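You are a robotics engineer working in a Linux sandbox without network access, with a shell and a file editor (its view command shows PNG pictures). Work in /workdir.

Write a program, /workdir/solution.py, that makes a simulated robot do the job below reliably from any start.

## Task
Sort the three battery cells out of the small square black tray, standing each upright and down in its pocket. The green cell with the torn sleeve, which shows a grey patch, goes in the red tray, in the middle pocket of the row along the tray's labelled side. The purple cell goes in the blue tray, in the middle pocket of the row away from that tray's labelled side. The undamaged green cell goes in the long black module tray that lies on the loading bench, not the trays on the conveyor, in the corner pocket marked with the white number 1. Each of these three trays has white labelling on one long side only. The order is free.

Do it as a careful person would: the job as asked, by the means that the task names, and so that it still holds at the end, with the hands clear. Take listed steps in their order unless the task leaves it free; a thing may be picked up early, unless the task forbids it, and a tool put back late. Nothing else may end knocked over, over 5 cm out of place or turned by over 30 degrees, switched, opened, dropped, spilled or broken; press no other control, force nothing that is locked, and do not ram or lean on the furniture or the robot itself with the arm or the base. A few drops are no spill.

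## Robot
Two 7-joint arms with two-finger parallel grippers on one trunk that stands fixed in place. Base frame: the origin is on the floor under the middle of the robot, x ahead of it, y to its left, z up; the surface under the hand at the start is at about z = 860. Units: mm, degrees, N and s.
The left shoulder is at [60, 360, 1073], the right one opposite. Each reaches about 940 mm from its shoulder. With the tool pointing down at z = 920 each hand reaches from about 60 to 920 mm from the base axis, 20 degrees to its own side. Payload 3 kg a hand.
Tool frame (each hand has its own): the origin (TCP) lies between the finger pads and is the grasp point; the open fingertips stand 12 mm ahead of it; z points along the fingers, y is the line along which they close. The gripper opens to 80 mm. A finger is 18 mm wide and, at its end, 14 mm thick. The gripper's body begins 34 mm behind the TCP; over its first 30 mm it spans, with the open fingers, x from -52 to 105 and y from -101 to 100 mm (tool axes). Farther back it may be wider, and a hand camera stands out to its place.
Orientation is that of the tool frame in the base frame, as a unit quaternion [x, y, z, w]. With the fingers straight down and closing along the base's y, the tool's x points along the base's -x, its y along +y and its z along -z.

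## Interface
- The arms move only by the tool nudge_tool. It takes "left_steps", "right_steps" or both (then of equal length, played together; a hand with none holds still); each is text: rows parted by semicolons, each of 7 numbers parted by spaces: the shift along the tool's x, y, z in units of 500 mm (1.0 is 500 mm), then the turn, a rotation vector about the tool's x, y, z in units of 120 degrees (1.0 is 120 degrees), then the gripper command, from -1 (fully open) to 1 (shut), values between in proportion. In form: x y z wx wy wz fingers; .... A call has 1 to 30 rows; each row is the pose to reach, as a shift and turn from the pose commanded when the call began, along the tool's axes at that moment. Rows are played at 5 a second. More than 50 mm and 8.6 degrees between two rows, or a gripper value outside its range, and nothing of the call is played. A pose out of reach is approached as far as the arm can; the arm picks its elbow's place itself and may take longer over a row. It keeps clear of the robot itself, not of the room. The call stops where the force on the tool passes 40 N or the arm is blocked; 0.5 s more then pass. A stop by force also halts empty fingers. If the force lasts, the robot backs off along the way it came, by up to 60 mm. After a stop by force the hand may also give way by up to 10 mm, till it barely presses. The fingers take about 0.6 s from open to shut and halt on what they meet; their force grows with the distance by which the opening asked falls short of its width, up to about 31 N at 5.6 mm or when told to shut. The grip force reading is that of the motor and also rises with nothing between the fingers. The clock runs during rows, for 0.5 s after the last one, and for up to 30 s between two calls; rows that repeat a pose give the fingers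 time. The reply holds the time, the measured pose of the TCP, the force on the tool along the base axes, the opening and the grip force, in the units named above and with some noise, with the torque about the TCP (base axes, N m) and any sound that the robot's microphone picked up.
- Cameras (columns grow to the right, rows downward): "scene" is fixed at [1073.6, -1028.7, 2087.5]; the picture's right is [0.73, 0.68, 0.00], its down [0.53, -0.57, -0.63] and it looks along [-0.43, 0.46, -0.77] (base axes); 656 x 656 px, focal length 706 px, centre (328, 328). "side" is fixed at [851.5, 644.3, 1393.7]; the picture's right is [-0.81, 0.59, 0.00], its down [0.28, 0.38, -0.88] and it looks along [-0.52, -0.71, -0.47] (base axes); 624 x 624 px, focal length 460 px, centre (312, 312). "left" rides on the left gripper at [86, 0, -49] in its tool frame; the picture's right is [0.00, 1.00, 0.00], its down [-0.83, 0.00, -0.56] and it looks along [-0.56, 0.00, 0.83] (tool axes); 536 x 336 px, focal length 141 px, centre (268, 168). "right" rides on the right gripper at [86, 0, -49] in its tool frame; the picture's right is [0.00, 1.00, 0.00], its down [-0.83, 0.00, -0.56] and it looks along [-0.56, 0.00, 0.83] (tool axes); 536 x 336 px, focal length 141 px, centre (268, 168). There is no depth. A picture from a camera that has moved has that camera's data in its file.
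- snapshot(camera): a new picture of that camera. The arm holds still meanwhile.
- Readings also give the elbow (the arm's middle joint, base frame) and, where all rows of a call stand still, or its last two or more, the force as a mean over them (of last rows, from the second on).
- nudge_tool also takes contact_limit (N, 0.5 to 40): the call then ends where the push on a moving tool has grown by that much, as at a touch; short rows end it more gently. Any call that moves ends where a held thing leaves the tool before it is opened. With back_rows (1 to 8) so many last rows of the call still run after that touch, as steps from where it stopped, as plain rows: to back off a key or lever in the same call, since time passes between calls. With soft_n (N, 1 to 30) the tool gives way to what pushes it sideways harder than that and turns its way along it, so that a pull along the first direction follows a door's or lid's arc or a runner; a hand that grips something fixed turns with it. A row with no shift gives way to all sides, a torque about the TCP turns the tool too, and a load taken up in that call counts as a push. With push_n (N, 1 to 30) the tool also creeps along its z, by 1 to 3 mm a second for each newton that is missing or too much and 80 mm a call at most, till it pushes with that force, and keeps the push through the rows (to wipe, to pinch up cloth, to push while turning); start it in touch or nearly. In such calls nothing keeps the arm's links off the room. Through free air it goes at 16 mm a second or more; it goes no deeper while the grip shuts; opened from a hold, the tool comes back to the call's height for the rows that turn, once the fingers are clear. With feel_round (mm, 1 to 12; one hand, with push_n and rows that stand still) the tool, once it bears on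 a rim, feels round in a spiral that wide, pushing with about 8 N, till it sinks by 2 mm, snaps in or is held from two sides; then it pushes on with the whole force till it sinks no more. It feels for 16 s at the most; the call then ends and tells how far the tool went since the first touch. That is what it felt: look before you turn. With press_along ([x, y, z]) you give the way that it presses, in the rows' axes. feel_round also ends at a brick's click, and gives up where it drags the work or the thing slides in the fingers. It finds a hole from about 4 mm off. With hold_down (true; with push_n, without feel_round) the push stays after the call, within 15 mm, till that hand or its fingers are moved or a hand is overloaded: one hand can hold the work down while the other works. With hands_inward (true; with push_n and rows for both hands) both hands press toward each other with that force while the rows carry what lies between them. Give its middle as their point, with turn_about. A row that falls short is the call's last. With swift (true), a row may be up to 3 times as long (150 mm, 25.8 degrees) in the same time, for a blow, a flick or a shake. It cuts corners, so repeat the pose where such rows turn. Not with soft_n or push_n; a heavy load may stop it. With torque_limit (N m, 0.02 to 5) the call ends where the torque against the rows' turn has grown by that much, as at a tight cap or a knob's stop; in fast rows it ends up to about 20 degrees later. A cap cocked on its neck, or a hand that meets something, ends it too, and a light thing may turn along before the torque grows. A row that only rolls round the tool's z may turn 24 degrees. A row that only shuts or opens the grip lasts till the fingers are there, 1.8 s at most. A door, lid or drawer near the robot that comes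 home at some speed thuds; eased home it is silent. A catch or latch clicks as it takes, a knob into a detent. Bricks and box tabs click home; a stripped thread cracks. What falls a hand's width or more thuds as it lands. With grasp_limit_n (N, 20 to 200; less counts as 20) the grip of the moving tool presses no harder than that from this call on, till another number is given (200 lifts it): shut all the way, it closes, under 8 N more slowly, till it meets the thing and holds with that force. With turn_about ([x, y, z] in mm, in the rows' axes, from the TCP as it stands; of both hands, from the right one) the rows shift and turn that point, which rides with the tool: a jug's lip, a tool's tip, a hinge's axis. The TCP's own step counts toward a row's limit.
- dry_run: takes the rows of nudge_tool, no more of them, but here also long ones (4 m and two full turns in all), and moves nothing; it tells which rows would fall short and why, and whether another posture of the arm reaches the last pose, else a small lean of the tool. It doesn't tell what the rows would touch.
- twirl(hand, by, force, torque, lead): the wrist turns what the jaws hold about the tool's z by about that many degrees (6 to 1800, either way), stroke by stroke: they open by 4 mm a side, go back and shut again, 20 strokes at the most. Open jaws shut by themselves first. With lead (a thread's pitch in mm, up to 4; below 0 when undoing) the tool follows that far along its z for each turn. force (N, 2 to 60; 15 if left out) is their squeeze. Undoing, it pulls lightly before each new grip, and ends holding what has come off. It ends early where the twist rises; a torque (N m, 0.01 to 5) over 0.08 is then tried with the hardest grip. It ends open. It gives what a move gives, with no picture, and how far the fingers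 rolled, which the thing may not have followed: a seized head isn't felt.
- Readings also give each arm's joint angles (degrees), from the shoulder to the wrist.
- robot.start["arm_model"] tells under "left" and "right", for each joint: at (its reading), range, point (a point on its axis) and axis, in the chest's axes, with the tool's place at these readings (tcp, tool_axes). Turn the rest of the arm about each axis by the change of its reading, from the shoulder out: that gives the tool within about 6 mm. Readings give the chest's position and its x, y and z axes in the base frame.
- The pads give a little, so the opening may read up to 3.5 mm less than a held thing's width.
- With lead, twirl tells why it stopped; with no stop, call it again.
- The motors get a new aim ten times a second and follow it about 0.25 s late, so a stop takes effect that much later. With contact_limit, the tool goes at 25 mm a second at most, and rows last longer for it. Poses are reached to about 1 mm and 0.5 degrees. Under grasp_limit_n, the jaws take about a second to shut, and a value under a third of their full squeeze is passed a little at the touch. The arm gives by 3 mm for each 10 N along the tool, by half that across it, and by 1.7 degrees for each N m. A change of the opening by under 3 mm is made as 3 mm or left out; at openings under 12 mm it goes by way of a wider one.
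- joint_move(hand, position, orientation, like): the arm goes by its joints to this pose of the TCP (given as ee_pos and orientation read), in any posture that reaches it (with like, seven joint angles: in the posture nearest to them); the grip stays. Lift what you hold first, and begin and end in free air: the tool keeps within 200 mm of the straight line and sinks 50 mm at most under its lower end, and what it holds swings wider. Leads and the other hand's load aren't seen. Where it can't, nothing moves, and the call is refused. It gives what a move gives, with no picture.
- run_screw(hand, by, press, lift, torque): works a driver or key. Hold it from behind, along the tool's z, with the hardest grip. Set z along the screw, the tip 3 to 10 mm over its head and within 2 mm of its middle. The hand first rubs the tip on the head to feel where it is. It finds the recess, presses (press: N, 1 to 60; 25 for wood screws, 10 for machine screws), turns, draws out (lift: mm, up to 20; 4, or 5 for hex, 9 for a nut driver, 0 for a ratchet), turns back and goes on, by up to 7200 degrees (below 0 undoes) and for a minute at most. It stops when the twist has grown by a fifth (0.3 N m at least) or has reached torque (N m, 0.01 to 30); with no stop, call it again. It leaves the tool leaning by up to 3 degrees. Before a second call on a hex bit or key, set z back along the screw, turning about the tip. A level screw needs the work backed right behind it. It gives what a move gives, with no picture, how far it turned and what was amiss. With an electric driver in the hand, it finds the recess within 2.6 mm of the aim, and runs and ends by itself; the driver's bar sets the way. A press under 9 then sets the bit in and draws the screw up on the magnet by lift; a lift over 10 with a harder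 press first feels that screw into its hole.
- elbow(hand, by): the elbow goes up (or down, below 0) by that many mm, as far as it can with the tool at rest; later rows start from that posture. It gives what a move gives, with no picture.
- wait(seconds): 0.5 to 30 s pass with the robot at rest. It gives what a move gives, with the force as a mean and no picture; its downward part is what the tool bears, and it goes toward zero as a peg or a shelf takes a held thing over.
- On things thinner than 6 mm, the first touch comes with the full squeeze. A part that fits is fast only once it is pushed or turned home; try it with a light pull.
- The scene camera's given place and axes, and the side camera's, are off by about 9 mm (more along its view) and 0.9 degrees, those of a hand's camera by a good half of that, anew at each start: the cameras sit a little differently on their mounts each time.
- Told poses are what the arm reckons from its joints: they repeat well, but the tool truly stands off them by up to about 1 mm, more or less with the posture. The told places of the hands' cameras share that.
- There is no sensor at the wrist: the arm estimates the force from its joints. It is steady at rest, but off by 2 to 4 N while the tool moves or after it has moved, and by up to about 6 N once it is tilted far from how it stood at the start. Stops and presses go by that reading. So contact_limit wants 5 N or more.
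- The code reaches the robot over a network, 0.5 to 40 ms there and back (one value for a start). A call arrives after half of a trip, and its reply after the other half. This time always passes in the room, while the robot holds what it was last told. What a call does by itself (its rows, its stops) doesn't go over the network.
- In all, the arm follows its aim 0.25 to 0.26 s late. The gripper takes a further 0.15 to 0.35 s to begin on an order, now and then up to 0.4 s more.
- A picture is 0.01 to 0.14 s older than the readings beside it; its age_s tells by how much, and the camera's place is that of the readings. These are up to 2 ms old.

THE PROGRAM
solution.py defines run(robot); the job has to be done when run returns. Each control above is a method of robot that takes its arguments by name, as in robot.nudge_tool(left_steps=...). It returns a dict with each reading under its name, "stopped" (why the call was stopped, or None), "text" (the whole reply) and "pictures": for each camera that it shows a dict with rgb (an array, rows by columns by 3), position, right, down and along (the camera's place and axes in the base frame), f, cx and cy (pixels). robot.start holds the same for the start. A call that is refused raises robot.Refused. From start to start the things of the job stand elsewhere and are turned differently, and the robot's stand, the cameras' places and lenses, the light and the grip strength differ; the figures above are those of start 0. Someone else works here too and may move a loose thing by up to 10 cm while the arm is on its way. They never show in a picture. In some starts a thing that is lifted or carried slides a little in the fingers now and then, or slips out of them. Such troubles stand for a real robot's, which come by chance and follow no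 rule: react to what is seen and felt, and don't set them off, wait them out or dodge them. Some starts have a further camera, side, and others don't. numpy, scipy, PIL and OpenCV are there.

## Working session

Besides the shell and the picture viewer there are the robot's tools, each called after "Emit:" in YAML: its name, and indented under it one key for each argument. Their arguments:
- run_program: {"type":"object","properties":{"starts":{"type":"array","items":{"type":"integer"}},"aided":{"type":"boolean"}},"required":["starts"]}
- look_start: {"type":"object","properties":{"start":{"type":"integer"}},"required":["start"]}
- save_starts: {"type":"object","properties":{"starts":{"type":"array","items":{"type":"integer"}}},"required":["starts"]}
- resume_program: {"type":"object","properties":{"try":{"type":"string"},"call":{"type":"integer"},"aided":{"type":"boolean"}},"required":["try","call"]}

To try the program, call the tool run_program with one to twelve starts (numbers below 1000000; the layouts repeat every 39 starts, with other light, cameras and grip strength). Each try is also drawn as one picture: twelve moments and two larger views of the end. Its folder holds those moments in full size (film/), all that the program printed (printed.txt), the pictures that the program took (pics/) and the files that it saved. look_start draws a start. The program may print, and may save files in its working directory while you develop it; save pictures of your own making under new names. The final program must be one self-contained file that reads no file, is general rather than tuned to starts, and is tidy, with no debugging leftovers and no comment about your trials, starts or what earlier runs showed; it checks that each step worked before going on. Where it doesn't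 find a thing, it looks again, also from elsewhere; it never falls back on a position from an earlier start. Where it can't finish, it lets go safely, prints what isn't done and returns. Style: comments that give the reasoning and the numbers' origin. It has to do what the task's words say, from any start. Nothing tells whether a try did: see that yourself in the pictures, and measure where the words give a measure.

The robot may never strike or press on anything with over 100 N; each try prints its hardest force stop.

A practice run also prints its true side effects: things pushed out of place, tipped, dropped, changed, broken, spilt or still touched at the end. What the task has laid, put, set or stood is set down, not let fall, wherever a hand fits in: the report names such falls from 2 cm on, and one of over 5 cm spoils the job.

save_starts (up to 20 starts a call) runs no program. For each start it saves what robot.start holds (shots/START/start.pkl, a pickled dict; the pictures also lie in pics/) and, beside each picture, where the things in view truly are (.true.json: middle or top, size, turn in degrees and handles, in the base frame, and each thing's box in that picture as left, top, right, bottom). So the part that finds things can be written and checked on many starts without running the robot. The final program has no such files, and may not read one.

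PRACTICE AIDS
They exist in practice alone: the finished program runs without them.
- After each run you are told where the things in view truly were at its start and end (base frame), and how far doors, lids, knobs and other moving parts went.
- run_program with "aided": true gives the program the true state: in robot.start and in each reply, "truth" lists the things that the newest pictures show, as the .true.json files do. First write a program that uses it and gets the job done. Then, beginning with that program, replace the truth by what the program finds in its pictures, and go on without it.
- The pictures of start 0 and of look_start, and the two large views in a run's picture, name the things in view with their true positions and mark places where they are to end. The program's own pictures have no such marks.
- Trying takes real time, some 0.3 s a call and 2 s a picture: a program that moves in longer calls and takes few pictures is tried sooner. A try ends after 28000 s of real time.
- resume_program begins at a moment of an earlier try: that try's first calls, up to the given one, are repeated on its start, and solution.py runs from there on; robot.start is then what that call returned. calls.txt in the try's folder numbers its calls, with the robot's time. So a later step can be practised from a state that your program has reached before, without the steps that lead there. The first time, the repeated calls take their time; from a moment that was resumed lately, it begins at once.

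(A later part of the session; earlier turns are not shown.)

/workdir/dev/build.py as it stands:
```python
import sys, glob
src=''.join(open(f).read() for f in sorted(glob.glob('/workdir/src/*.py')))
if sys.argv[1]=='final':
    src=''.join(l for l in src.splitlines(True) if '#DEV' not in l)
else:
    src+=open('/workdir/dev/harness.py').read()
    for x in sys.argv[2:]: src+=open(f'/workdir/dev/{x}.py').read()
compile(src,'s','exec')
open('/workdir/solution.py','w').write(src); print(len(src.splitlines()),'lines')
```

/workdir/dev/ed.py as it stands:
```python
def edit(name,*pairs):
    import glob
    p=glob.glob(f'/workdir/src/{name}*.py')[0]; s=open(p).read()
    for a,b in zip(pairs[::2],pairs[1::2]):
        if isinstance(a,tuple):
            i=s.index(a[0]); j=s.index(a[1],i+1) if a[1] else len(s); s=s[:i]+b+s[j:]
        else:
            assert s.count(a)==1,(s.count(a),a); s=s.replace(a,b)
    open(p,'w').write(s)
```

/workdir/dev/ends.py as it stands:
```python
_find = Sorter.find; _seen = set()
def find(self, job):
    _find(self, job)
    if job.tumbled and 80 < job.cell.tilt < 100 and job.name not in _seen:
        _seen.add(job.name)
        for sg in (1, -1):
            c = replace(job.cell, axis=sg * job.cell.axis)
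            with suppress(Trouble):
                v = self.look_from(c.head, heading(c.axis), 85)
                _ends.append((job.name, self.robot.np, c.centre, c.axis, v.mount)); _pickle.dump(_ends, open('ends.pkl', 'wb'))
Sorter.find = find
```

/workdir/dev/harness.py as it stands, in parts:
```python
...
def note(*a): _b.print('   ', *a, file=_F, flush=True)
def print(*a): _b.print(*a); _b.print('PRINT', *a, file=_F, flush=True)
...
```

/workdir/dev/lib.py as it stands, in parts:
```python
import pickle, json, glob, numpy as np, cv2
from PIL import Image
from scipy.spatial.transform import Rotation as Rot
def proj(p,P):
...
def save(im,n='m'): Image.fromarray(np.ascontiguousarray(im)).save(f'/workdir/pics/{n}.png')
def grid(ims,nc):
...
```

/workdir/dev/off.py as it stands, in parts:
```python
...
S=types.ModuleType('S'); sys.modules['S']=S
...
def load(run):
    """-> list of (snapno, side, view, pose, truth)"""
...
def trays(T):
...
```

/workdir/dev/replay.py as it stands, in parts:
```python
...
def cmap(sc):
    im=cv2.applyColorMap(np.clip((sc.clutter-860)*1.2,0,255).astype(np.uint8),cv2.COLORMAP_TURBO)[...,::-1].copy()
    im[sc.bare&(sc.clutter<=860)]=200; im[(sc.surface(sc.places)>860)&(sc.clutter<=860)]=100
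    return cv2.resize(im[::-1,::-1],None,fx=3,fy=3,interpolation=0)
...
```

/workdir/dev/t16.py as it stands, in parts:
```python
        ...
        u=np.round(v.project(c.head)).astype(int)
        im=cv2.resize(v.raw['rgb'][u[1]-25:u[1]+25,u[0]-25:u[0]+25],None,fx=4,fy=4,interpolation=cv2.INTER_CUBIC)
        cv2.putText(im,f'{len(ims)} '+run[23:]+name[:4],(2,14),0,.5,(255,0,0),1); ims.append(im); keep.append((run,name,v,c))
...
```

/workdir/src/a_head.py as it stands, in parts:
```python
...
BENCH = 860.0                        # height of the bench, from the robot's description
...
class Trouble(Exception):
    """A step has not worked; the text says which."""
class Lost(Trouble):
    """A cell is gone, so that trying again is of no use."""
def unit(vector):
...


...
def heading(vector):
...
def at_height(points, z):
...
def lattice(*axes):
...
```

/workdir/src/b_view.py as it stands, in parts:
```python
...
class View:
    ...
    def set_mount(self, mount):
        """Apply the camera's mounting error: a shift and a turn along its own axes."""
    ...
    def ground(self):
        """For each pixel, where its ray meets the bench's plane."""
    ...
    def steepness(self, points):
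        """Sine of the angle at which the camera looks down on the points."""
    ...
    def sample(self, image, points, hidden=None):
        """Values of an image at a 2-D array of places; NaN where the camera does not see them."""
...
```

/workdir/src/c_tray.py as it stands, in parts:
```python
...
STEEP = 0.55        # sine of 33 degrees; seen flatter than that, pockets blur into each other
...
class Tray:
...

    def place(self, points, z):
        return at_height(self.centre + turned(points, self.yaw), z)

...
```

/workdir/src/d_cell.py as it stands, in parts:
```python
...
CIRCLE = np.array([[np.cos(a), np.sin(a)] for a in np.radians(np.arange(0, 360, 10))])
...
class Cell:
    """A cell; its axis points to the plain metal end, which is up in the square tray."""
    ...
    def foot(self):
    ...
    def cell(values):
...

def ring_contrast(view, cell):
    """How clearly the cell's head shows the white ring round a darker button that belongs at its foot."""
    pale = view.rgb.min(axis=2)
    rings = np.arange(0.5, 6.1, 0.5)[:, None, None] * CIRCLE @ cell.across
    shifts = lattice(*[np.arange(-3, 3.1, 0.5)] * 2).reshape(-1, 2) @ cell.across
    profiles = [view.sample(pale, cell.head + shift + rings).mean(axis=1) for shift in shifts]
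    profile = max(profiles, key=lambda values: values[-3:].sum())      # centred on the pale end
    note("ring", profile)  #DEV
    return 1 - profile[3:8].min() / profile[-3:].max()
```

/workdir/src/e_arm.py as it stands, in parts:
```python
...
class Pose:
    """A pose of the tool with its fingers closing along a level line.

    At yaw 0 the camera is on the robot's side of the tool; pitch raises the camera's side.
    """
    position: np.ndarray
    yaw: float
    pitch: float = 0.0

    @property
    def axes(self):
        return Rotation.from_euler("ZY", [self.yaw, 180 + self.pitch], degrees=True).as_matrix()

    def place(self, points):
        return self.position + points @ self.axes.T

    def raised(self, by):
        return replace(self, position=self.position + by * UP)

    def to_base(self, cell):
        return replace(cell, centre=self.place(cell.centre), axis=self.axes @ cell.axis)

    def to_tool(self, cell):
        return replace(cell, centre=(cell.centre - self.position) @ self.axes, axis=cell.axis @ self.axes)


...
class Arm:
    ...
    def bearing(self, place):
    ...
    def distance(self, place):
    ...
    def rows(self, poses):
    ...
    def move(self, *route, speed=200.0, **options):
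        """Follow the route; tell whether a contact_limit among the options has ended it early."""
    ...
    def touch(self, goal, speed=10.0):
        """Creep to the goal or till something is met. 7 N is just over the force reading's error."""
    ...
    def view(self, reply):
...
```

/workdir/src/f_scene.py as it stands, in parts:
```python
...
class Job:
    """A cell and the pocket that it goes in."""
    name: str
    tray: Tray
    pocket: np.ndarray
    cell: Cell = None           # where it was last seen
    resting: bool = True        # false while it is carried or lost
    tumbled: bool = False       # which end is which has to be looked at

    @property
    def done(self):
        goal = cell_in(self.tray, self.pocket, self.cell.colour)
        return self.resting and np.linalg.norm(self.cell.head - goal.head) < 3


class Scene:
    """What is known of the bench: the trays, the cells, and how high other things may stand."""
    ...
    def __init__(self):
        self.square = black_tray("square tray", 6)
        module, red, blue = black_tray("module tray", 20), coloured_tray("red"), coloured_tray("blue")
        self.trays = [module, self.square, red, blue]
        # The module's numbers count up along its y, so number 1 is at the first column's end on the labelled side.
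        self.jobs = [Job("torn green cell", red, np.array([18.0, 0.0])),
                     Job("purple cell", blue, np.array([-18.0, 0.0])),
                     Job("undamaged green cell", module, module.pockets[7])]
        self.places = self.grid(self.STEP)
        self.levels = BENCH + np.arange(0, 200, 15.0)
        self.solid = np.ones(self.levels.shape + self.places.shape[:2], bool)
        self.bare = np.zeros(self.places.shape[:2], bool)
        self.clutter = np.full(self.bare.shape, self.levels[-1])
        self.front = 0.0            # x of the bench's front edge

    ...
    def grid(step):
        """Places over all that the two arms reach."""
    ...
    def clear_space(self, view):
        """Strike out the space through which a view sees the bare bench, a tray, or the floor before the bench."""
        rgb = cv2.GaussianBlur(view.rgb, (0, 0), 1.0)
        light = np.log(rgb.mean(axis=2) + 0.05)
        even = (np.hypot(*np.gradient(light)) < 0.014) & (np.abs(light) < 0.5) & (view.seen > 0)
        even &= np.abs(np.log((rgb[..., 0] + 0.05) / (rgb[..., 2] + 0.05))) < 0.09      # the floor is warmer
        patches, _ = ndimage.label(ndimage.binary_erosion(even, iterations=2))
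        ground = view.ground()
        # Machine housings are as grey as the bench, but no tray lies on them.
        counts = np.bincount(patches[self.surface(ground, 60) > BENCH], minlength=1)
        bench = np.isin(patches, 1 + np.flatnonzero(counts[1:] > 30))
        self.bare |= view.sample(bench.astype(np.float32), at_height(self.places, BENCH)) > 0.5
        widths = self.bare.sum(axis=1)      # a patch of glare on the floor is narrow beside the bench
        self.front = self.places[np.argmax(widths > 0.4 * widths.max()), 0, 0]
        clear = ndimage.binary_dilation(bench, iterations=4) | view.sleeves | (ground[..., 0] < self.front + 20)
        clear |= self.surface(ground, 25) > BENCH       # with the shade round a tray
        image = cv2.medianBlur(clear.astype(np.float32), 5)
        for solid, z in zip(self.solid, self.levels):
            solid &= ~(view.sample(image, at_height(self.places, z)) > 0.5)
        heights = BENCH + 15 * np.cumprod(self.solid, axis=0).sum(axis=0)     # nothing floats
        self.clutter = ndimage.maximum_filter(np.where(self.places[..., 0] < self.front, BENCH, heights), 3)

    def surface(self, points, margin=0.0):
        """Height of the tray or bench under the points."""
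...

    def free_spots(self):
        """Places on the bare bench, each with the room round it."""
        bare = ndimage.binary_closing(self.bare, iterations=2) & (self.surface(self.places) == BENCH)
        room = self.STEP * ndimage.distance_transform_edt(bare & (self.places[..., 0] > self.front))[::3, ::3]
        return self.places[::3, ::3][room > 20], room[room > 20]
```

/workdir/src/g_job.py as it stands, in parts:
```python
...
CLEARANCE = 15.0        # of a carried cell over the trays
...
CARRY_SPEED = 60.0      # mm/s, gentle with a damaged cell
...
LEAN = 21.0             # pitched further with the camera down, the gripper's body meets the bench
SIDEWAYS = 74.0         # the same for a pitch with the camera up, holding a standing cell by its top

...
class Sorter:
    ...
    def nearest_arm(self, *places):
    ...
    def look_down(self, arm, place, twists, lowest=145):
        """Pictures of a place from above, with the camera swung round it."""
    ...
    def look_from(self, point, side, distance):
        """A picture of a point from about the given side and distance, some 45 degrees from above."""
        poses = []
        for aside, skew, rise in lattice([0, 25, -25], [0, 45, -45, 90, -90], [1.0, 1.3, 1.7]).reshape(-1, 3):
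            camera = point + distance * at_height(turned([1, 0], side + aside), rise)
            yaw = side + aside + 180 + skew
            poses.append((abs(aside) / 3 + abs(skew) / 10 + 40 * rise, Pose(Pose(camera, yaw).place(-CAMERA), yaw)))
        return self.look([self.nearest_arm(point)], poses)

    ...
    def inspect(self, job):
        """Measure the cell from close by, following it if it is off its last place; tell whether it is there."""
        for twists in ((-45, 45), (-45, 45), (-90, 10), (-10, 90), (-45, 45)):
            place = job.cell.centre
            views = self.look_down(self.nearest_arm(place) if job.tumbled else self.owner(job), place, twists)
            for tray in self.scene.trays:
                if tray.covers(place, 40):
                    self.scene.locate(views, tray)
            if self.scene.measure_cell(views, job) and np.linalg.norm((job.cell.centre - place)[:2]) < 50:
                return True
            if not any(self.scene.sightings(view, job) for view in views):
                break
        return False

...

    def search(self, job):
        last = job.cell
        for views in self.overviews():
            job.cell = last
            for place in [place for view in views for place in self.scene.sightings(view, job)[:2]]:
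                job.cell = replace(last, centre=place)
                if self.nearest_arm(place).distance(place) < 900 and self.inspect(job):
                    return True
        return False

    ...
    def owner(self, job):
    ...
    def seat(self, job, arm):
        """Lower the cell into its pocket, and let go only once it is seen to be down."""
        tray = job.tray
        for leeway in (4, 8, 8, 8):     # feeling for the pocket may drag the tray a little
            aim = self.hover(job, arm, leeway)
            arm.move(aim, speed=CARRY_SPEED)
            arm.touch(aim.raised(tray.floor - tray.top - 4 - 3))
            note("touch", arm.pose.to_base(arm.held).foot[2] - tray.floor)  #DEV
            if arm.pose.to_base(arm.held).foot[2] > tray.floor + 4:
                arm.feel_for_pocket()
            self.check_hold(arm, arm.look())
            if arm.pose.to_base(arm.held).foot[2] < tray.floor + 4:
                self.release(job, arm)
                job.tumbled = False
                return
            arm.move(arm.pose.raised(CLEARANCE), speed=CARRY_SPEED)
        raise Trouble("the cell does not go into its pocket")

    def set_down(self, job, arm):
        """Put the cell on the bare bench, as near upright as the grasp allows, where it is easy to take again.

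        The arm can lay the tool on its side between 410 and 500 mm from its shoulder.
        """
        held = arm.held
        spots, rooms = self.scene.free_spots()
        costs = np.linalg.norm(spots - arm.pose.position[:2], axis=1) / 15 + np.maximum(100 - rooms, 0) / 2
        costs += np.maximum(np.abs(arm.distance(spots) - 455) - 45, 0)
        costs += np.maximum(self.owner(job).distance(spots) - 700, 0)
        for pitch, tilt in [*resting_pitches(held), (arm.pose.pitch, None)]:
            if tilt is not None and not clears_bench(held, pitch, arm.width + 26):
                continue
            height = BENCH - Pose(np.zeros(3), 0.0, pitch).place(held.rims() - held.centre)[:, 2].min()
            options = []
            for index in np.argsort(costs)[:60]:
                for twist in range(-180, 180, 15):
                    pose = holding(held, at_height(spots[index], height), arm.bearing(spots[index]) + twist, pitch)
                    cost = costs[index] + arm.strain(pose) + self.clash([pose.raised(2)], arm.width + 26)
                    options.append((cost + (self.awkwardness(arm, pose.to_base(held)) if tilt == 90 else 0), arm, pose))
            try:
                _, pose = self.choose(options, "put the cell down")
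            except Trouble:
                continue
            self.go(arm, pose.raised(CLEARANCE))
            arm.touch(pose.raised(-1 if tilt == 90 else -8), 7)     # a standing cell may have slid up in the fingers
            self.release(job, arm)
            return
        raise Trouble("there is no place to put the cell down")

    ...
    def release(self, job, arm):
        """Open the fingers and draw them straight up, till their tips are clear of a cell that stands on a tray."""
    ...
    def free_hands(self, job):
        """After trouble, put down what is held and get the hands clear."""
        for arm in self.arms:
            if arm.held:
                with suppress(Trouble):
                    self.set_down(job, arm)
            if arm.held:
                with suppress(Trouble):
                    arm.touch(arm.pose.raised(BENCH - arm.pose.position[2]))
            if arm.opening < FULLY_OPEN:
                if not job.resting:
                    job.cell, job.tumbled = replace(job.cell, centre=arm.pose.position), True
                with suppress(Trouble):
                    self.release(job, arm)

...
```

View /workdir/pics/m.png

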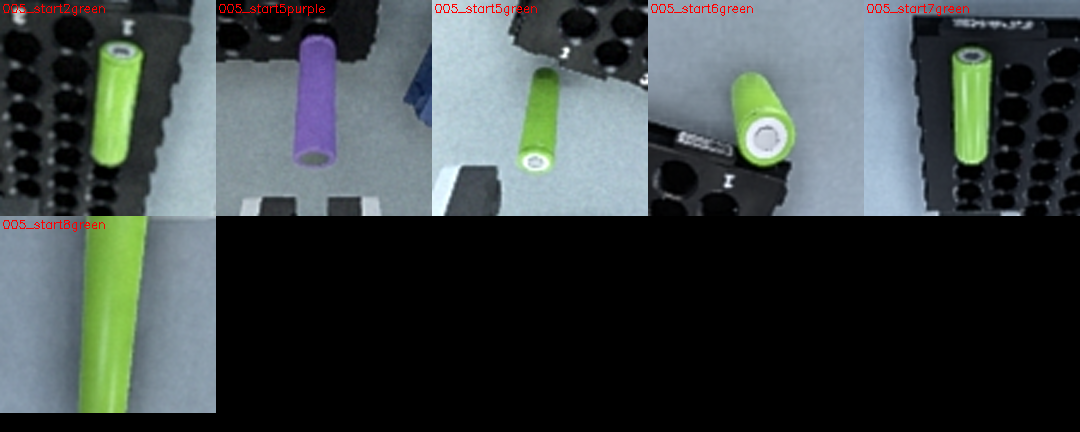

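```bash
cd /workdir/dev && sed -i "s|        im=cv2.resize(v.raw\['rgb'\]\[u\[1\]-25:u\[1\]+25,u\[0\]-25:u\[0\]+25\]|        print(run[14:],name[:4],n,u,np.round(v.origin-c.head)); im=cv2.resize(cv2.getRectSubPix(v.raw['rgb'],(50,50),(float(u[0]),float(u[1])))|" t16.py && python3 t16.py 012
```

```text
012_start10 torn 27 [182 167] [45. 70. 85.]
012_start10 torn 28 [266 192] [-42. -69.  85.]
012_start10 purp 181 [266 192] [37. 72. 86.]
012_start10 purp 182 [266 192] [-37. -71.  86.]
012_start10 unda 209 [267 186] [ -6. -80.  90.]
012_start10 unda 210 [268 188] [ 5. 82. 89.]
012_start14 torn 27 [520   9] [66. 55. 70.]
012_start14 torn 28 [371 161] [-72. -17.  70.]
012_start14 purp 100 [266 199] [64. 61. 84.]
012_start14 purp 101 [267 198] [-84. -28.  84.]
012_start14 unda 243 [267 192] [ 56. -38.  70.]
012_start14 unda 244 [267 191] [-68.  11.  70.]
012_start9 torn 23 [186 175] [68. 49. 79.]
012_start9 torn 24 [271 199] [-41. -73.  79.]
012_start9 unda 194 [349 164] [  8. -77.  84.]
012_start9 unda 195 [265 191] [-4. 79. 84.]
```

View /workdir/pics/m.png

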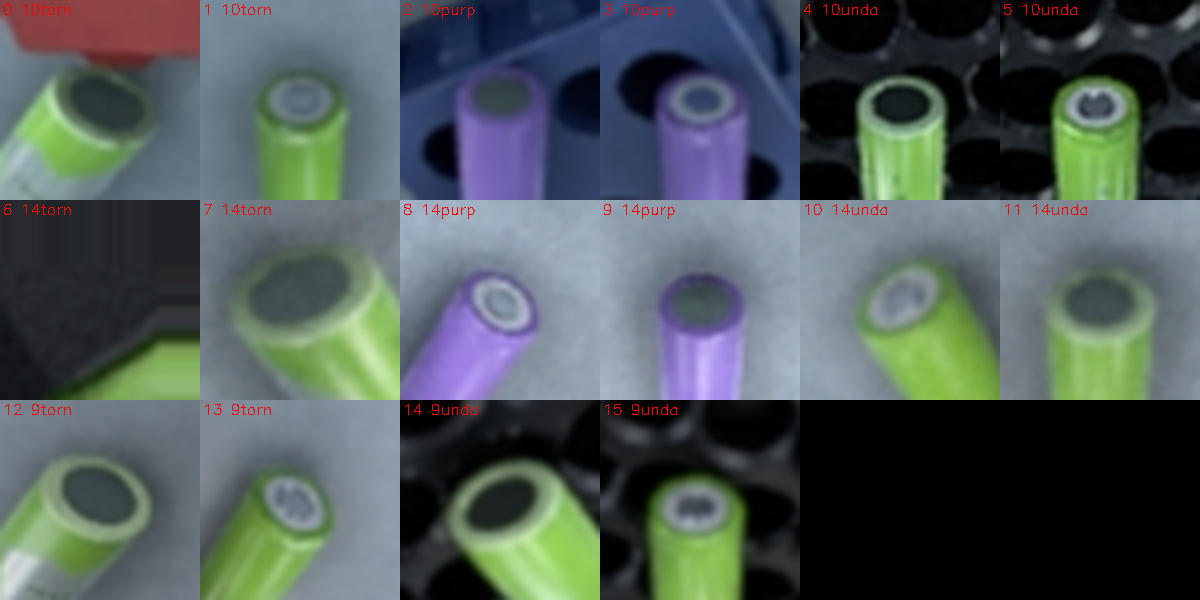

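```bash
cd /workdir/dev && cat > t17.py <<'E'
from off import *
calls,L,H,sc=pickle.load(open('/tmp/lying.pkl','rb'))
D=[]
for i,(v,c) in enumerate(calls):
    if i in(0,1,11,12,15,19):
        if c.tilt>30: c=S.Cell(c.colour,S.at_height(c.centre,(889 if i==11 else 869)),S.unit(c.axis*[1,1,0]))
        D.append(('ring' if i>10 else 'plain',f'L{i}',v,c))
for i,(run,name,v,c) in enumerate(pickle.load(open('/tmp/ends.pkl','rb'))):
    if i!=6: D.append(('ring' if i in(1,3,5,8,10,13,15) else 'plain',f'E{i}',v,c))
for i,(run,n,v,c) in enumerate(pickle.load(open('/tmp/upright.pkl','rb'))):
    if n=='purple' or i%4==0: D.append(('plain',f'U{i}',v,c))
pickle.dump(D,open('/tmp/D.pkl','wb'))
def prof(view,cell):
    rings=np.arange(0.5,8.6,1.0)[:,None,None]*S.CIRCLE@cell.across
    shifts=S.lattice(*[np.arange(-4,4.1,0.5)]*2).reshape(-1,2)@cell.across
    P=[view.sample(view.rgb,cell.head+s+rings) for s in shifts]
    k=np.nanargmax([p.mean(1).var(0).sum()-0.5*p.var(1).mean(0).sum() for p in P])
    return P[k].mean(1),shifts[k]
for lab,n,v,c in sorted(D,key=lambda d:(d[3].colour,d[0])):
    p,s=prof(v,c); m=p.min(1)
    print(c.colour[0],lab,n,s,m,'%.2f %.2f %.2f'%(m[4:6].mean()/m[7:].mean(),m[4:6].max()/m[2:4].min(),m[4:6].mean()**2/m[7:].mean()/m[2:4].mean()))
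E
python3 t17.py
```

```text
g plain L0 [-0.36  0.34  0.5 ] [0.38 0.38 0.37 0.37 0.35 0.38 0.55 0.63 0.67] 0.56 1.03 0.55
g plain L1 [0.  0.  1.5] [0.45 0.45 0.45 0.44 0.43 0.46 0.63 0.71 0.74] 0.61 1.04 0.61
g plain E0 [ 0.86 -0.5   1.  ] [0.32 0.31 0.31 0.31 0.31 0.34 0.4  0.49 0.59] 0.60 1.10 0.62
g plain E4 [0. 0. 1.] [0.21 0.21 0.21 0.19 0.14 0.22 0.72 0.9  0.91] 0.20 1.11 0.17
g plain E7 [-0.06  1.   -1.5 ] [0.41 0.41 0.4  0.41 0.4  0.42 0.49 0.55 0.61] 0.72 1.04 0.73
g plain E11 [0.  0.  0.5] [0.4  0.41 0.4  0.39 0.39 0.44 0.53 0.6  0.63] 0.68 1.14 0.72
g plain E12 [-0.29  0.41 -0.5 ] [0.47 0.47 0.47 0.46 0.45 0.44 0.65 0.79 0.79] 0.56 0.97 0.54
g plain E14 [0.5  0.03 2.  ] [0.21 0.2  0.2  0.19 0.21 0.36 0.59 0.73 0.74] 0.39 1.91 0.57
g plain U0 [ 0.5 -1.   0. ] [0.71 0.71 0.71 0.71 0.72 0.67 1.01 1.15 1.16] 0.60 1.01 0.58
g plain U4 [-0.5  0.5  0. ] [0.98 0.97 0.97 0.97 0.96 0.94 1.3  1.46 1.41] 0.67 1.00 0.66
g plain U8 [0.5 1.  0. ] [0.6  0.61 0.61 0.61 0.6  0.62 0.85 0.97 0.91] 0.65 1.01 0.64
g plain U12 [1. 2. 0.] [1.04 1.04 1.03 1.03 1.01 1.   1.18 1.31 1.25] 0.79 0.98 0.77
g plain U16 [1. 1. 0.] [0.74 0.75 0.75 0.75 0.74 0.71 0.9  1.04 1.04] 0.70 0.99 0.67
g plain U24 [0. 0. 0.] [0.89 0.89 0.89 0.89 0.88 0.87 1.06 1.2  1.1 ] 0.76 0.99 0.75
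g plain U32 [3.  2.5 0. ] [1.27 1.26 1.25 1.23 1.16 0.97 0.82 0.71 0.62] 1.59 0.94 1.37
g plain U40 [ 0.5 -1.   0. ] [0.7  0.69 0.69 0.69 0.69 0.75 0.88 0.96 0.89] 0.77 1.09 0.80
g ring L11 [-0.48 -0.13 -1.  ] [0.52 0.52 0.52 0.65 0.96 0.99 0.72 0.4  0.34] 2.64 1.90 4.38
g ring L12 [0. 0. 3.] [0.74 0.75 0.7  0.62 0.74 0.75 0.55 0.4  0.47] 1.71 1.21 1.93
g ring L15 [0. 0. 1.] [0.68 0.69 0.67 0.65 0.77 0.78 0.58 0.39 0.43] 1.90 1.20 2.24
g ring L19 [-1.  -0.5  0. ] [1.27 1.27 1.25 1.17 1.2  1.18 0.93 0.69 0.67] 1.74 1.03 1.72
g ring E1 [0.  0.  0.5] [0.69 0.69 0.65 0.65 0.7  0.68 0.55 0.41 0.43] 1.64 1.09 1.74
g ring E5 [-0.5   0.03  1.5 ] [0.68 0.68 0.67 0.7  1.18 1.19 0.8  0.49 0.52] 2.36 1.78 4.08
g ring E10 [-0.07 -0.49 -1.  ] [0.72 0.72 0.71 0.74 0.8  0.78 0.65 0.49 0.47] 1.63 1.11 1.75
g ring E13 [ 0.57 -0.82  0.5 ] [0.84 0.83 0.83 0.86 0.98 0.98 0.74 0.49 0.51] 1.96 1.19 2.28
g ring E15 [-0.5  -0.03  2.5 ] [0.46 0.48 0.56 0.73 0.87 0.84 0.65 0.45 0.34] 2.14 1.54 2.83
p plain E2 [ 0.   0.  -0.5] [0.4  0.39 0.39 0.38 0.39 0.42 0.43 0.45 0.47] 0.87 1.08 0.91
p plain E9 [-0.33  0.94 -3.5 ] [0.32 0.33 0.34 0.35 0.39 0.44 0.47 0.5  0.52] 0.81 1.29 0.96
p plain U9 [-0.5  2.   0. ] [1.   1.   1.   1.02 1.04 1.01 0.92 0.86 0.84] 1.21 1.04 1.23
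p plain U10 [-1.  2.  0.] [0.73 0.73 0.74 0.76 0.8  0.79 0.79 0.77 0.76] 1.04 1.08 1.11
p plain U11 [ 0.5 -2.5  0. ] [1.18 1.18 1.18 1.17 1.16 1.1  0.95 0.8  0.69] 1.52 0.99 1.46
p plain U18 [-0.5  1.   0. ] [0.96 0.95 0.96 0.97 1.01 1.08 1.05 1.03 0.96] 1.05 1.13 1.14
p plain U19 [-1.  1.  0.] [0.97 0.97 0.97 0.98 1.03 1.05 1.   0.95 0.89] 1.13 1.08 1.20
p plain U20 [ 2.5 -1.   0. ] [1.37 1.37 1.36 1.35 1.29 1.16 0.95 0.74 0.63] 1.78 0.96 1.61
p plain U27 [-1.  2.  0.] [1.   0.99 1.   1.03 1.01 0.93 0.87 0.84 0.83] 1.17 1.01 1.12
p plain U28 [ 1. -4.  0.] [1.25 1.25 1.26 1.24 1.18 1.03 0.85 0.68 0.58] 1.75 0.95 1.55
p plain U29 [-1.5 -2.5  0. ] [1.18 1.18 1.18 1.2  1.22 1.15 1.04 0.97 0.93] 1.25 1.04 1.25
p plain U36 [-1.  0.  0.] [0.89 0.89 0.9  0.9  0.93 0.95 0.89 0.82 0.76] 1.19 1.06 1.24
p plain U37 [-1.  -0.5  0. ] [0.62 0.62 0.62 0.62 0.62 0.67 0.68 0.71 0.71] 0.91 1.08 0.95
p plain U38 [-2.5 -2.5  0. ] [1.36 1.36 1.36 1.36 1.33 1.2  1.04 0.85 0.68] 1.66 0.98 1.54
p ring E3 [0. 0. 0.] [0.34 0.35 0.39 0.51 0.67 0.71 0.59 0.43 0.38] 1.72 1.83 2.64
p ring E8 [0.  0.  0.5] [0.74 0.75 0.72 0.7  0.82 0.86 0.7  0.5  0.55] 1.61 1.24 1.91
```

```bash
cd /workdir && n=$(grep -n DROP runs/012_start9/dbg.txt | tail -1 | cut -d: -f1); tail -n +$n runs/012_start9/dbg.txt | grep -vE "option look|SNAP|fit_tray" | cut -c1-170 | sed 's/  */ /g' | head -100
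```

```text
 DROP [ 435.98 -401.17 939.5 ]
1236 R 4 t 1301.1 [440.5, -435.7, 939.7] F [-0.4, 1.1, -1.1] w 23.8 0.1 
 TRUE green battery cell [447.0, -441.0, 889.0] 5.0 90
PRINT undamaged green cell: the cell has left the fingers; looking again
1237 R 2 t 1302.5 [440.5, -435.7, 939.7] F [-0.4, 1.1, -1.2] w 43.7 0.1 
1238 R 2 t 1303.4 [440.7, -435.4, 975.0] F [1.5, 0.7, -0.4] w 43.7 0.1 
1239 R 2 t 1304.7 [440.6, -435.4, 975.0] F [1.4, 0.6, 0.1] w 79.7 0.1 
1241 R 2 t 1305.6 [440.8, -436.4, 1005.0] F [0.3, 0.3, -0.7] w 79.7 0.1 
1245 R 12 t 1309.6 [440.5, -435.5, 1004.6] F [1.1, 1.2, -0.8] w 79.7 0.1 
 in pocket (array([ 442.1, -440.9, 898.5]), 8.12, 5.0)
 cell fit [ 446.52 -439.23 891.44] [-0.06 1. -0.03] 0.17 1.5
1249 R 6 t 1313.3 [444.0, -408.4, 925.9] F [-0.2, 0.3, 1.0] w 79.7 0.0 
 ring [0.45 0.45 0.47 0.5 0.56 0.64 0.73 0.82 0.88 0.9 0.87 0.79]
1252 dry right hand would fall short: row 5, 6 (row 5: joint 2, 7 at its end (1 is at the shoulder); short by 2.0 mm and 77.0 degrees; another posture of the arm reaches
1254 R 19 t 1318.8 [512.1, -492.1, 924.8] F [0.5, 0.3, 0.8] w 79.7 0.0 
1258 R 19 t 1324.2 [444.4, -408.2, 925.4] F [0.7, 0.7, 0.1] w 79.7 0.1 
 option grasp the cell 221.4 right [ 448.72 -461.53 896.15] 109 -20
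1262 R 22 t 1330.2 [448.8, -456.8, 930.2] F [0.1, 0.0, -0.5] w 79.7 0.0 
1263 R 2 t 1331.2 [448.5, -461.7, 929.7] F [-0.1, 0.7, 0.4] w 79.7 0.2 
 confirm 0.342188658329664
1266 R 2 t 1333.5 [448.1, -461.6, 929.8] F [0.3, 0.5, 0.1] w 43.7 0.1 
1267 R 6 t 1335.2 [449.1, -461.2, 902.5] F [-0.2, -1.0, -0.6] w 43.7 0.0 ['contact_limit'] 
1268 R 4 t 1336.5 [449.2, -461.5, 896.1] F [0.1, -1.0, 0.5] w 43.7 0.0 ['contact_limit'] 
1269 R 2 t 1338.3 [449.2, -461.6, 896.0] F [0.1, -1.1, 0.4] w 17.3 28.0 
 TRUE green battery cell [448.0, -441.0, 889.0] 5.0 90
1270 R 2 t 1339.3 [449.3, -461.7, 910.6] F [-0.4, 0.4, -2.9] w 17.3 28.2 
 TRUE green battery cell [448.0, -440.0, 904.0] 6.0 90
 TRUE green battery cell [448.0, -441.0, 904.0] 5.0 90
 option put the cell down 54.0 right [343.9 49.63 914.61] 0 70
1274 R 22 t 1345.5 [370.4, -254.3, 930.5] F [0.5, -2.1, -1.3] w 17.3 28.0 
 TRUE green battery cell [374.0, -237.0, 918.0] 52.0 73
1275 R 22 t 1350.5 [349.6, 3.1, 928.9] F [-0.5, 0.6, -1.4] w 17.3 27.5 
 TRUE green battery cell [356.0, 14.0, 911.0] 45.0 52
1276 R 11 t 1353.2 [343.5, 49.2, 930.0] F [3.3, 0.7, 0.9] w 17.3 27.9 
 TRUE green battery cell [339.0, 43.0, 910.0] 47.0 1
1277 R 17 t 1357.1 [344.3, 49.8, 905.8] F [2.6, 1.8, 2.3] w 17.3 27.8 ['contact_limit'] 
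 TRUE green battery cell [340.0, 44.0, 886.0] 47.0 0
1278 R 2 t 1358.4 [344.3, 49.5, 906.6] F [2.3, 1.3, 1.2] w 44.3 0.0 
 TRUE green battery cell [348.0, 41.0, 52.0] 48.0 13
1279 R 3 t 1359.5 [344.3, 49.4, 951.4] F [5.2, -0.1, 1.8] w 44.3 0.1 
 TRUE green battery cell [339.0, 42.0, 33.0] 47.0 1
1280 R 2 t 1360.8 [344.3, 49.4, 951.4] F [5.2, 0.0, 1.9] w 79.9 0.0 
 TRUE green battery cell [340.0, 42.0, 32.0] 47.0 0
1281 R 21 t 1366.3 [392.0, -619.5, 1178.9] F [-0.5, 1.0, -0.6] w 79.9 0.0 
1283 L 21 t 1371.0 [338.6, 44.0, 1002.5] F [-2.2, -0.2, -2.4] w 79.7 0.0 
1287 L 13 t 1375.3 [341.0, 44.0, 1005.0] F [-1.2, -1.0, -1.6] w 79.7 0.0 
1290 L 13 t 1379.6 [399.3, 420.6, 1178.0] F [-0.2, -1.2, -0.1] w 79.7 0.0 
1293 R 5 t 1382.3 [400.3, -419.3, 1179.9] F [0.5, -0.6, -0.1] w 79.9 0.0 
1296 L 7 t 1385.3 [539.6, 200.0, 1180.3] F [0.1, -1.3, -0.2] w 79.7 0.1 
1299 R 7 t 1389.0 [538.9, -201.9, 1179.6] F [0.4, 1.8, 0.1] w 79.9 0.0 
1302 L 13 t 1393.1 [542.1, 690.6, 1181.4] F [-1.6, 0.1, -2.3] w 79.7 0.0 
1305 R 13 t 1398.0 [539.7, -688.4, 1179.7] F [0.6, -0.3, 0.3] w 79.9 0.0 
1308 L 13 t 1402.4 [277.8, 260.9, 1179.1] F [-0.3, 0.3, -1.6] w 79.7 0.1 
1311 R 13 t 1406.5 [278.6, -261.2, 1180.5] F [-0.1, -0.1, -1.1] w 79.9 0.1 
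PRINT Not done: the undamaged green cell: it is nowhere to be seen on the bench
1314 L 10 t 1410.0 [391.2, 619.6, 1181.7] F [0.0, -1.1, -0.2] w 79.7 0.0 
1315 R 10 t 1412.7 [390.4, -619.5, 1179.7] F [-0.2, 0.4, 0.1] w 79.9 0.1 
 cpu 60.600737139
```

```bash
cd /workdir/dev && cat > t18.py <<'E'
from replay import *
import re
def mounts(run):
    M={}
    for l in open(f'/workdir/runs/{run}/dbg.txt'):
        if ' mount ' in l: M[l.split()[1]]=np.array([float(x) for x in l.split('[')[1].strip(' ]\n').split()])
    return M
def scene_for(run,upto):
    V=load(run); M=mounts(run); sc=S.Scene(); T=trays(V[10].T)
    for t,kk in zip(sc.trays,('module','square','red','blue')): t.centre=T[kk].centre; t.yaw=T[kk].yaw
    for v in V[1:upto]:
        if v.n>10 and v.side in M: v.set_mount(M[v.side])
        sc.clear_space(v)
    return sc,V
if __name__=='__main__':
    ims=[]
    for run,n in zip(sys.argv[1::2],sys.argv[2::2]):
        sc,V=scene_for(run,int(n)); print(run,sc.front)
        ims.append(np.hstack([cv2.resize(cmap(sc),(650,226)),cv2.resize(V[2].raw['rgb'],(360,226))]))
    save(grid(ims,1))
E
python3 t18.py 012_start9 20 012_start9 200 012_start10 200 012_start14 200
```

```text
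012_start9 356.0
012_start9 100.0
012_start10 260.0
012_start14 100.0
```

View /workdir/pics/m.png

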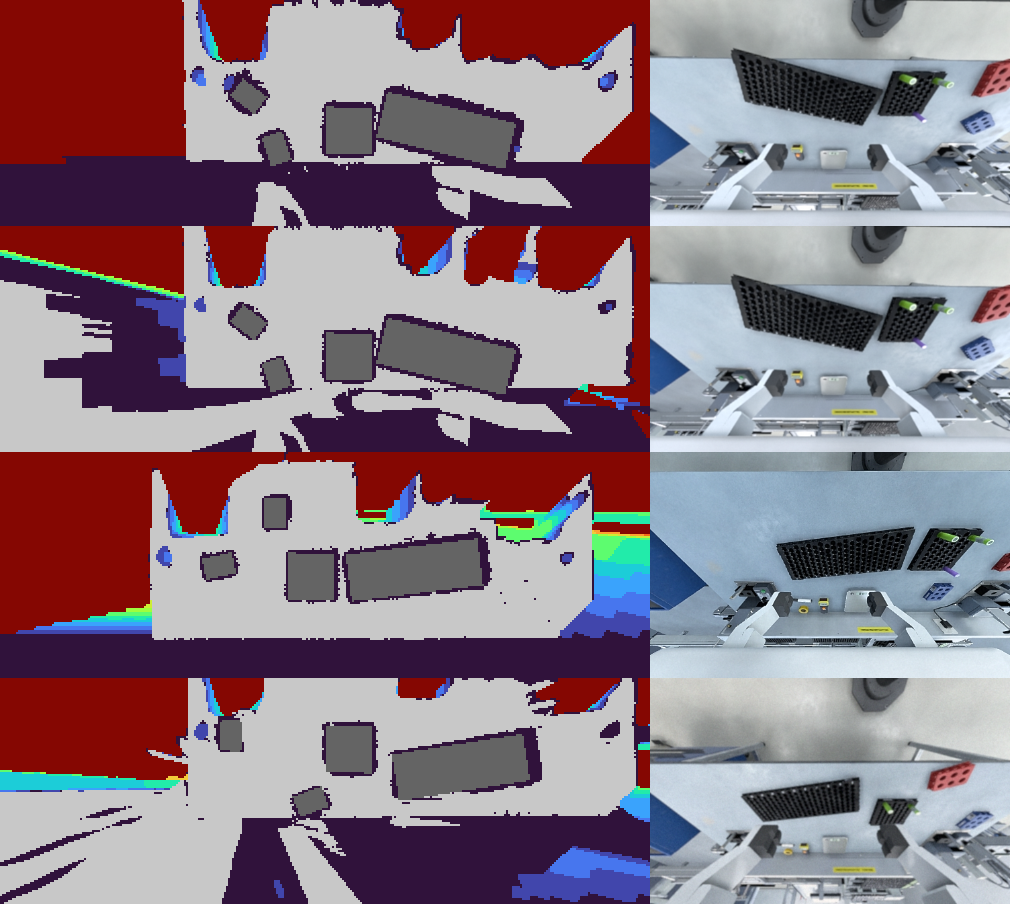

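```bash
cd /workdir/dev && python3 - <<'E'
from ed import edit
edit('f_',
'''        self.bare = np.zeros(self.places.shape[:2], bool)
        self.clutter = np.full(self.bare.shape, self.levels[-1])''',
'''        self.bare = np.zeros(self.places.shape[:2])     # votes for and against bare bench
        self.clutter = np.full(self.bare.shape, self.levels[-1])''',
('''        # Machine housings are''','''        clear = ndimage.binary_dilation(bench'''),
'''        # Machine housings and a brightly lit floor are as grey as the bench, but no tray lies on them.
        foremost = min(tray.corners[:, 0].min() for tray in self.trays)
        counts = np.bincount(patches[(self.surface(ground, 60) > BENCH) & (ground[..., 0] > foremost + 20)], minlength=1)
        bench = np.isin(patches, 1 + np.flatnonzero(counts[1:] > 30))
        places = at_height(self.places, BENCH)
        votes = view.sample(np.where(bench, 2, -1).astype(np.float32), places)      # it is often hidden or shaded
        self.bare += np.nan_to_num(votes) * (view.steepness(places) > STEEP)
        self.front = min(self.places[np.argmax(np.sum(self.bare > 0, axis=1) > 30), 0, 0], foremost)
''',
'ndimage.binary_closing(self.bare, iterations=2)','ndimage.binary_closing(self.bare > 0, iterations=2)')
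edit('c_','''    def place(self, points, z):''','''    @property
    def corners(self):
        return self.place(lattice([-0.5, 0.5], [-0.5, 0.5]).reshape(-1, 2) * self.size, self.top)

    def place(self, points, z):''')
edit('d_',('def ring_contrast',''),
'''def ring_contrast(view, cell):
    """How much paler the cell's head is 5 mm from its middle than at its rim; NaN if the view misses it.

    The white ring that belongs at the foot gives 1.6 or more, the plain metal end 1.2 or less unless it glares.
    """
    rings = np.arange(0.5, 9)[:, None, None] * CIRCLE @ cell.across
    shifts = lattice(*[np.arange(-4, 4.1, 0.5)] * 2).reshape(-1, 2) @ cell.across
    # Centred on the end, the colours differ from ring to ring and not within a ring.
    colours = max((view.sample(view.rgb, cell.head + shift + rings) for shift in shifts),
                  key=lambda rgb: rgb.mean(axis=1).var(axis=0).sum() - 0.5 * rgb.var(axis=1).mean(axis=0).sum())
    pale = colours.mean(axis=1).min(axis=1)
    note("ring", pale, pale[4:6].mean() / pale[7:].mean())  #DEV
    return pale[4:6].mean() / pale[7:].mean()

''')
edit('g_',
'lattice([0, 25, -25], [0, 45, -45, 90, -90], [1.0, 1.3, 1.7])','lattice([0, 25, -25], [0, 35, -35, 70, -70], [1.0, 1.3, 1.7])',
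('    def find(self, job)','    def search('),
'''    def find(self, job):
        """Find the cell wherever it has got to, and which way round it is."""
        expected = job.cell.axis * job.resting
        if not (self.inspect(job) or self.search(job)):
            raise Lost("it is nowhere to be seen on the bench")
        cell = job.cell
        other_way = replace(cell, axis=-cell.axis)
        if cell.tilt > 75:          # either end may be hidden by a tray, so both are looked at
            turned_over = self.ring_shown(cell, [0]) > self.ring_shown(other_way, [0])
        elif abs(cell.axis @ expected) > 0.9:
            turned_over = cell.axis @ expected < 0
        else:                       # a cell that falls into a pocket has no room to turn over
            sunk = cell.foot[2] < self.scene.surface(cell.foot) - 8
            turned_over = not sunk and self.ring_shown(cell, [0, 60, -60]) > RING
        job.cell = other_way if turned_over else cell

    def ring_shown(self, cell, asides):
        """The least ring contrast of the cell's head from some sides; glare comes from one side only."""
        side = heading(cell.axis) if cell.tilt > 15 else self.nearest_arm(cell.centre).bearing(cell.centre) + 180
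        contrasts = []
        for aside in asides:
            with suppress(Trouble):
                contrasts.append(ring_contrast(self.look_from(cell.head, side + aside, 85), cell))
        return min(filter(np.isfinite, contrasts), default=RING)

''',
'''            views = self.look_down(self.nearest_arm(place) if job.tumbled else self.owner(job), place, twists)''',
'''            # The arm that is to take the cell measures it best, as its camera's error then cancels.
            arm = self.owner(job) if self.owner(job).distance(place) < 800 else self.nearest_arm(place)
            views = self.look_down(arm, place, twists)''',
'''                job.tumbled = False
''','',
'''                    job.cell, job.tumbled = replace(job.cell, centre=arm.pose.position), True''',
'''                    job.cell = replace(job.cell, centre=arm.pose.position)''',
'''            arm.touch(pose.raised(-1 if tilt == 90 else -8), 7)     # a standing cell may have slid up in the fingers
            self.release(job, arm)
            return
''','''            # A standing cell may have slid up in the fingers; a lying one is 3 mm under their tips.
            if arm.touch(pose.raised(-6 if tilt == 90 else -15), 7):
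                self.release(job, arm)
                return
            self.scene.strike_out(pose.to_base(held).centre)
            arm.move(pose.raised(CLEARANCE), speed=CARRY_SPEED)
            raise Trouble("the bench was not felt under the cell")
''',
'''SIDEWAYS = 74.0 ''','''RING = 1.35             # between the ring contrasts of a cell's two ends
SIDEWAYS = 74.0 ''')
edit('f_','''    tumbled: bool = False       # which end is which has to be looked at
''','',
'''    def free_spots(self):''','''    def strike_out(self, place):
        """Take back that there is bare bench at a place."""
        self.bare[np.linalg.norm(self.places - place[:2], axis=-1) < 80] = -np.inf

    def free_spots(self):''')
E
sed -i 's/im\[sc.bare&/im[(sc.bare>0)\&/' replay.py; python3 t18.py 012_start9 20 012_start9 200 012_start10 200 012_start14 200
```

```text
012_start9 322.6828993961444
012_start9 322.6828993961444
012_start10 260.0
012_start14 443.72998856334016
```

View /workdir/pics/m.png

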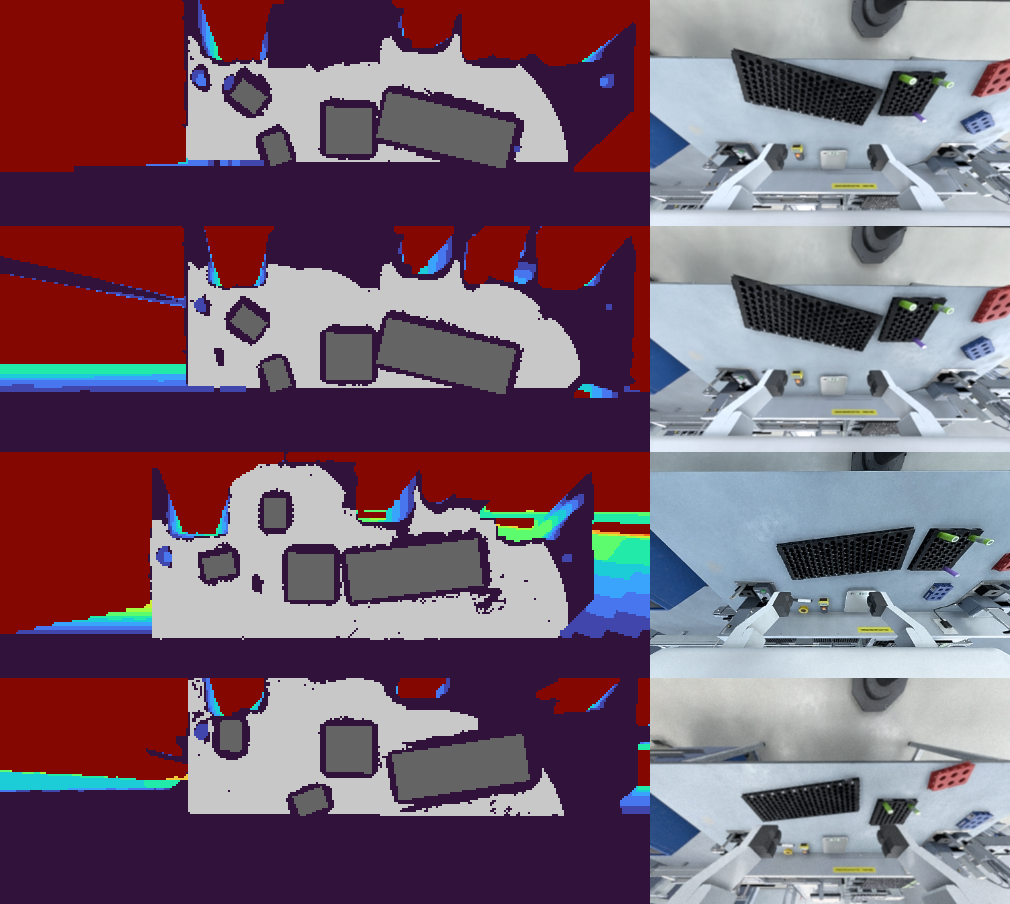

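```bash
cd /workdir && cat > dev/rounds.py <<'E'
"""one line per pick round"""
import sys,glob,re
for d in sorted(sum((glob.glob(f'/workdir/runs/{a}') for a in sys.argv[1:]),[])):
    print('==',d[14:]); cur=None; last={}; name=None; rows=[]
    for i,l in enumerate(open(d+'/dbg.txt'),1):
        l=l.strip(); num=lambda s:[float(x) for x in re.findall(r'-?\d+\.?\d*',s)]
        if l.startswith('TRUE') and 'battery' in l:
            name=l.split()[1]; last[name]=num(l)
            if cur is not None: cur['end']=(name[0],*map(int,last[name][:3]),int(last[name][-1]))
        elif l.startswith('option grasp'):
            n=num(l)
            if cur is None or cur.get('moved'): cur={'l':i,'n':0}; rows.append(cur)
            cur['n']+=1; cur['g']=(int(n[0]),'L' if 'left' in l else 'R',int(n[-2]),int(n[-1]))
        elif cur is None: continue
        elif l.startswith('confirm'): cur['moved']=1
        elif l.startswith('option put'): n=num(l); cur['put']=(int(n[0]),int(n[-2]),int(n[-1]))
        elif l.startswith('touch'): cur['touch']=cur.get('touch','')+'%.0f '%num(l)[0]
        elif l.startswith('hold'):
            n=num(l); s=((n[0]-n[3])**2+(n[2]-n[5])**2)**.5
            if s>4: cur['slid']=cur.get('slid','')+'%.0f '%s
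        elif l.startswith('DROP'): cur['DROP']=''
        elif l.startswith('PRINT'): cur['!']=cur.get('!','')+('SLIP ' if 'left the fingers' in l else 'DONE' if 'stands in' in l else l.split(': ')[-1][:40])
    for r in rows: print(' '.join(f'{k}{v}'.replace(', ',',').replace("'",'') for k,v in r.items() if k!='moved' and not(k=='n' and v==1)))
E
python3 dev/rounds.py 012_start14 | cut -c1-110
```

```text
== 012_start14
l115 g(0,L,0,0) end(g,637,-162,898,0) DROP !SLIP 
l169 g(384,L,40,0) end(t,626,42,869,90) put(46,-165,0) !SLIP 
l220 g(380,L,0,0) end(t,556,307,869,90) put(36,-180,0)
l254 n2 g(380,L,0,0) end(t,556,326,869,90) put(19,-180,0) !SLIP 
l290 g(384,L,48,0) end(t,559,323,869,90) put(0,0,0) !SLIP 
l401 n2 g(383,L,38,0) end(t,557,333,869,90) put(0,0,0)
l516 n2 g(380,L,1,0) end(t,555,354,869,90) put(19,-180,0)
l556 n2 g(380,L,0,0) end(t,558,360,869,90) put(18,-180,0) !SLIP 
l590 n2 g(380,L,0,0) end(t,556,380,869,90) put(19,-180,0)
l629 n2 g(380,L,0,0) end(t,555,399,869,90) put(19,-180,0) !SLIP 
l666 g(383,L,37,0) end(t,557,404,869,90) put(0,0,0)
l777 g(228,L,-179,-20) end(t,557,403,892,180) put(1,0,70)
l814 g(22,L,-62,0) end(t,518,60,896,180) slid7 6  touch24  !DONE
l891 g(25,L,0,-20) end(p,747,80,869,90) !SLIP 
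l933 n2 g(384,L,41,0) end(p,731,117,869,90) put(49,-165,0) !SLIP 
l1013 n2 g(382,L,25,0) end(p,605,246,869,90) put(41,-165,0) !SLIP 
l1064 g(387,L,78,0) end(p,557,308,869,90) put(5,0,0)
l1176 g(228,L,-180,-20) end(p,556,321,869,90) !SLIP 
l1206 g(228,L,-182,-20) end(p,539,317,869,90) put(7,-15,70) !SLIP 
l1248 g(228,L,-184,-20) end(p,556,308,892,0) put(6,-15,70)
l1294 g(399,L,0,70) end(p,581,302,869,90) put(19,-180,-20) !SLIP 
l1327 g(381,L,-19,0) end(p,561,308,869,90) put(19,-180,0) !SLIP 
l1358 g(386,L,61,0) end(p,561,307,869,90) !SLIP 
l1384 g(386,L,61,0) end(p,557,307,869,90) put(0,0,0) !SLIP 
l1494 n2 g(380,L,7,0) end(p,555,344,869,90) put(23,-180,0) !SLIP 
l1534 g(219,L,-93,-20) end(p,556,357,892,180) put(0,0,70)
l1569 g(399,L,0,70) end(p,556,376,869,90) put(19,-180,-20)
l1606 n2 g(380,L,1,0) end(p,556,403,869,90) put(20,-180,0)
l1648 n2 g(380,L,0,0) end(p,555,404,869,90) put(18,-180,0)
l1683 n2 g(380,L,0,0) end(p,537,375,869,90) put(18,-180,0) !SLIP 
l1715 g(285,L,110,-20) end(p,541,349,869,90) put(0,0,70) !SLIP 
l1746 g(221,L,-109,-20) end(p,525,377,869,90) put(0,0,70)
l1781 n2 g(380,L,1,0) end(p,556,403,869,90) put(20,-180,0)
l1823 n2 g(380,L,0,0) end(p,555,402,869,90) put(18,-180,0)
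l1860 g(228,L,-179,-20) end(p,553,404,869,90) put(1,0,70) !SLIP 
l1892 n2 g(380,L,1,0) end(p,555,433,869,90) put(20,-180,0)
l1932 n2 g(380,L,-1,0) end(p,555,430,869,90) put(19,-180,0)
l1968 n2 g(380,L,-1,0) end(p,549,425,869,90) put(19,-180,0) !SLIP 
l2002 g(289,L,-200,-20) end(p,556,356,892,0) put(10,-15,70)
l2065 g(0,L,0,0) end(p,769,390,896,0) touch0  !DONE
l2133 g(0,R,0,0) end(g,536,-232,869,90) slid26  DROP !SLIP 
l2185 g(382,R,-24,0) end(g,537,-193,869,90) put(41,150,0) !SLIP 
l2229 g(385,R,-57,0) end(g,534,-198,869,90) put(10,0,0)
l2342 g(380,R,0,0) end(g,531,-195,869,90) put(28,180,0)
l2378 g(380,R,0,0) end(g,532,-193,869,90) put(27,180,0) !SLIP 
l2409 g(214,R,-42,-20) end(g,532,-196,892,180) put(11,0,70)
l2442 g(0,R,0,0) end(g,536,-326,898,180) touch14 14  slid6  !DONE
```

```bash
cd /workdir && sed -i 's/foremost + 20)\]/foremost + 50)]/' src/f_scene.py && python3 dev/build.py dev droptest
```

```text
1470 lines
```

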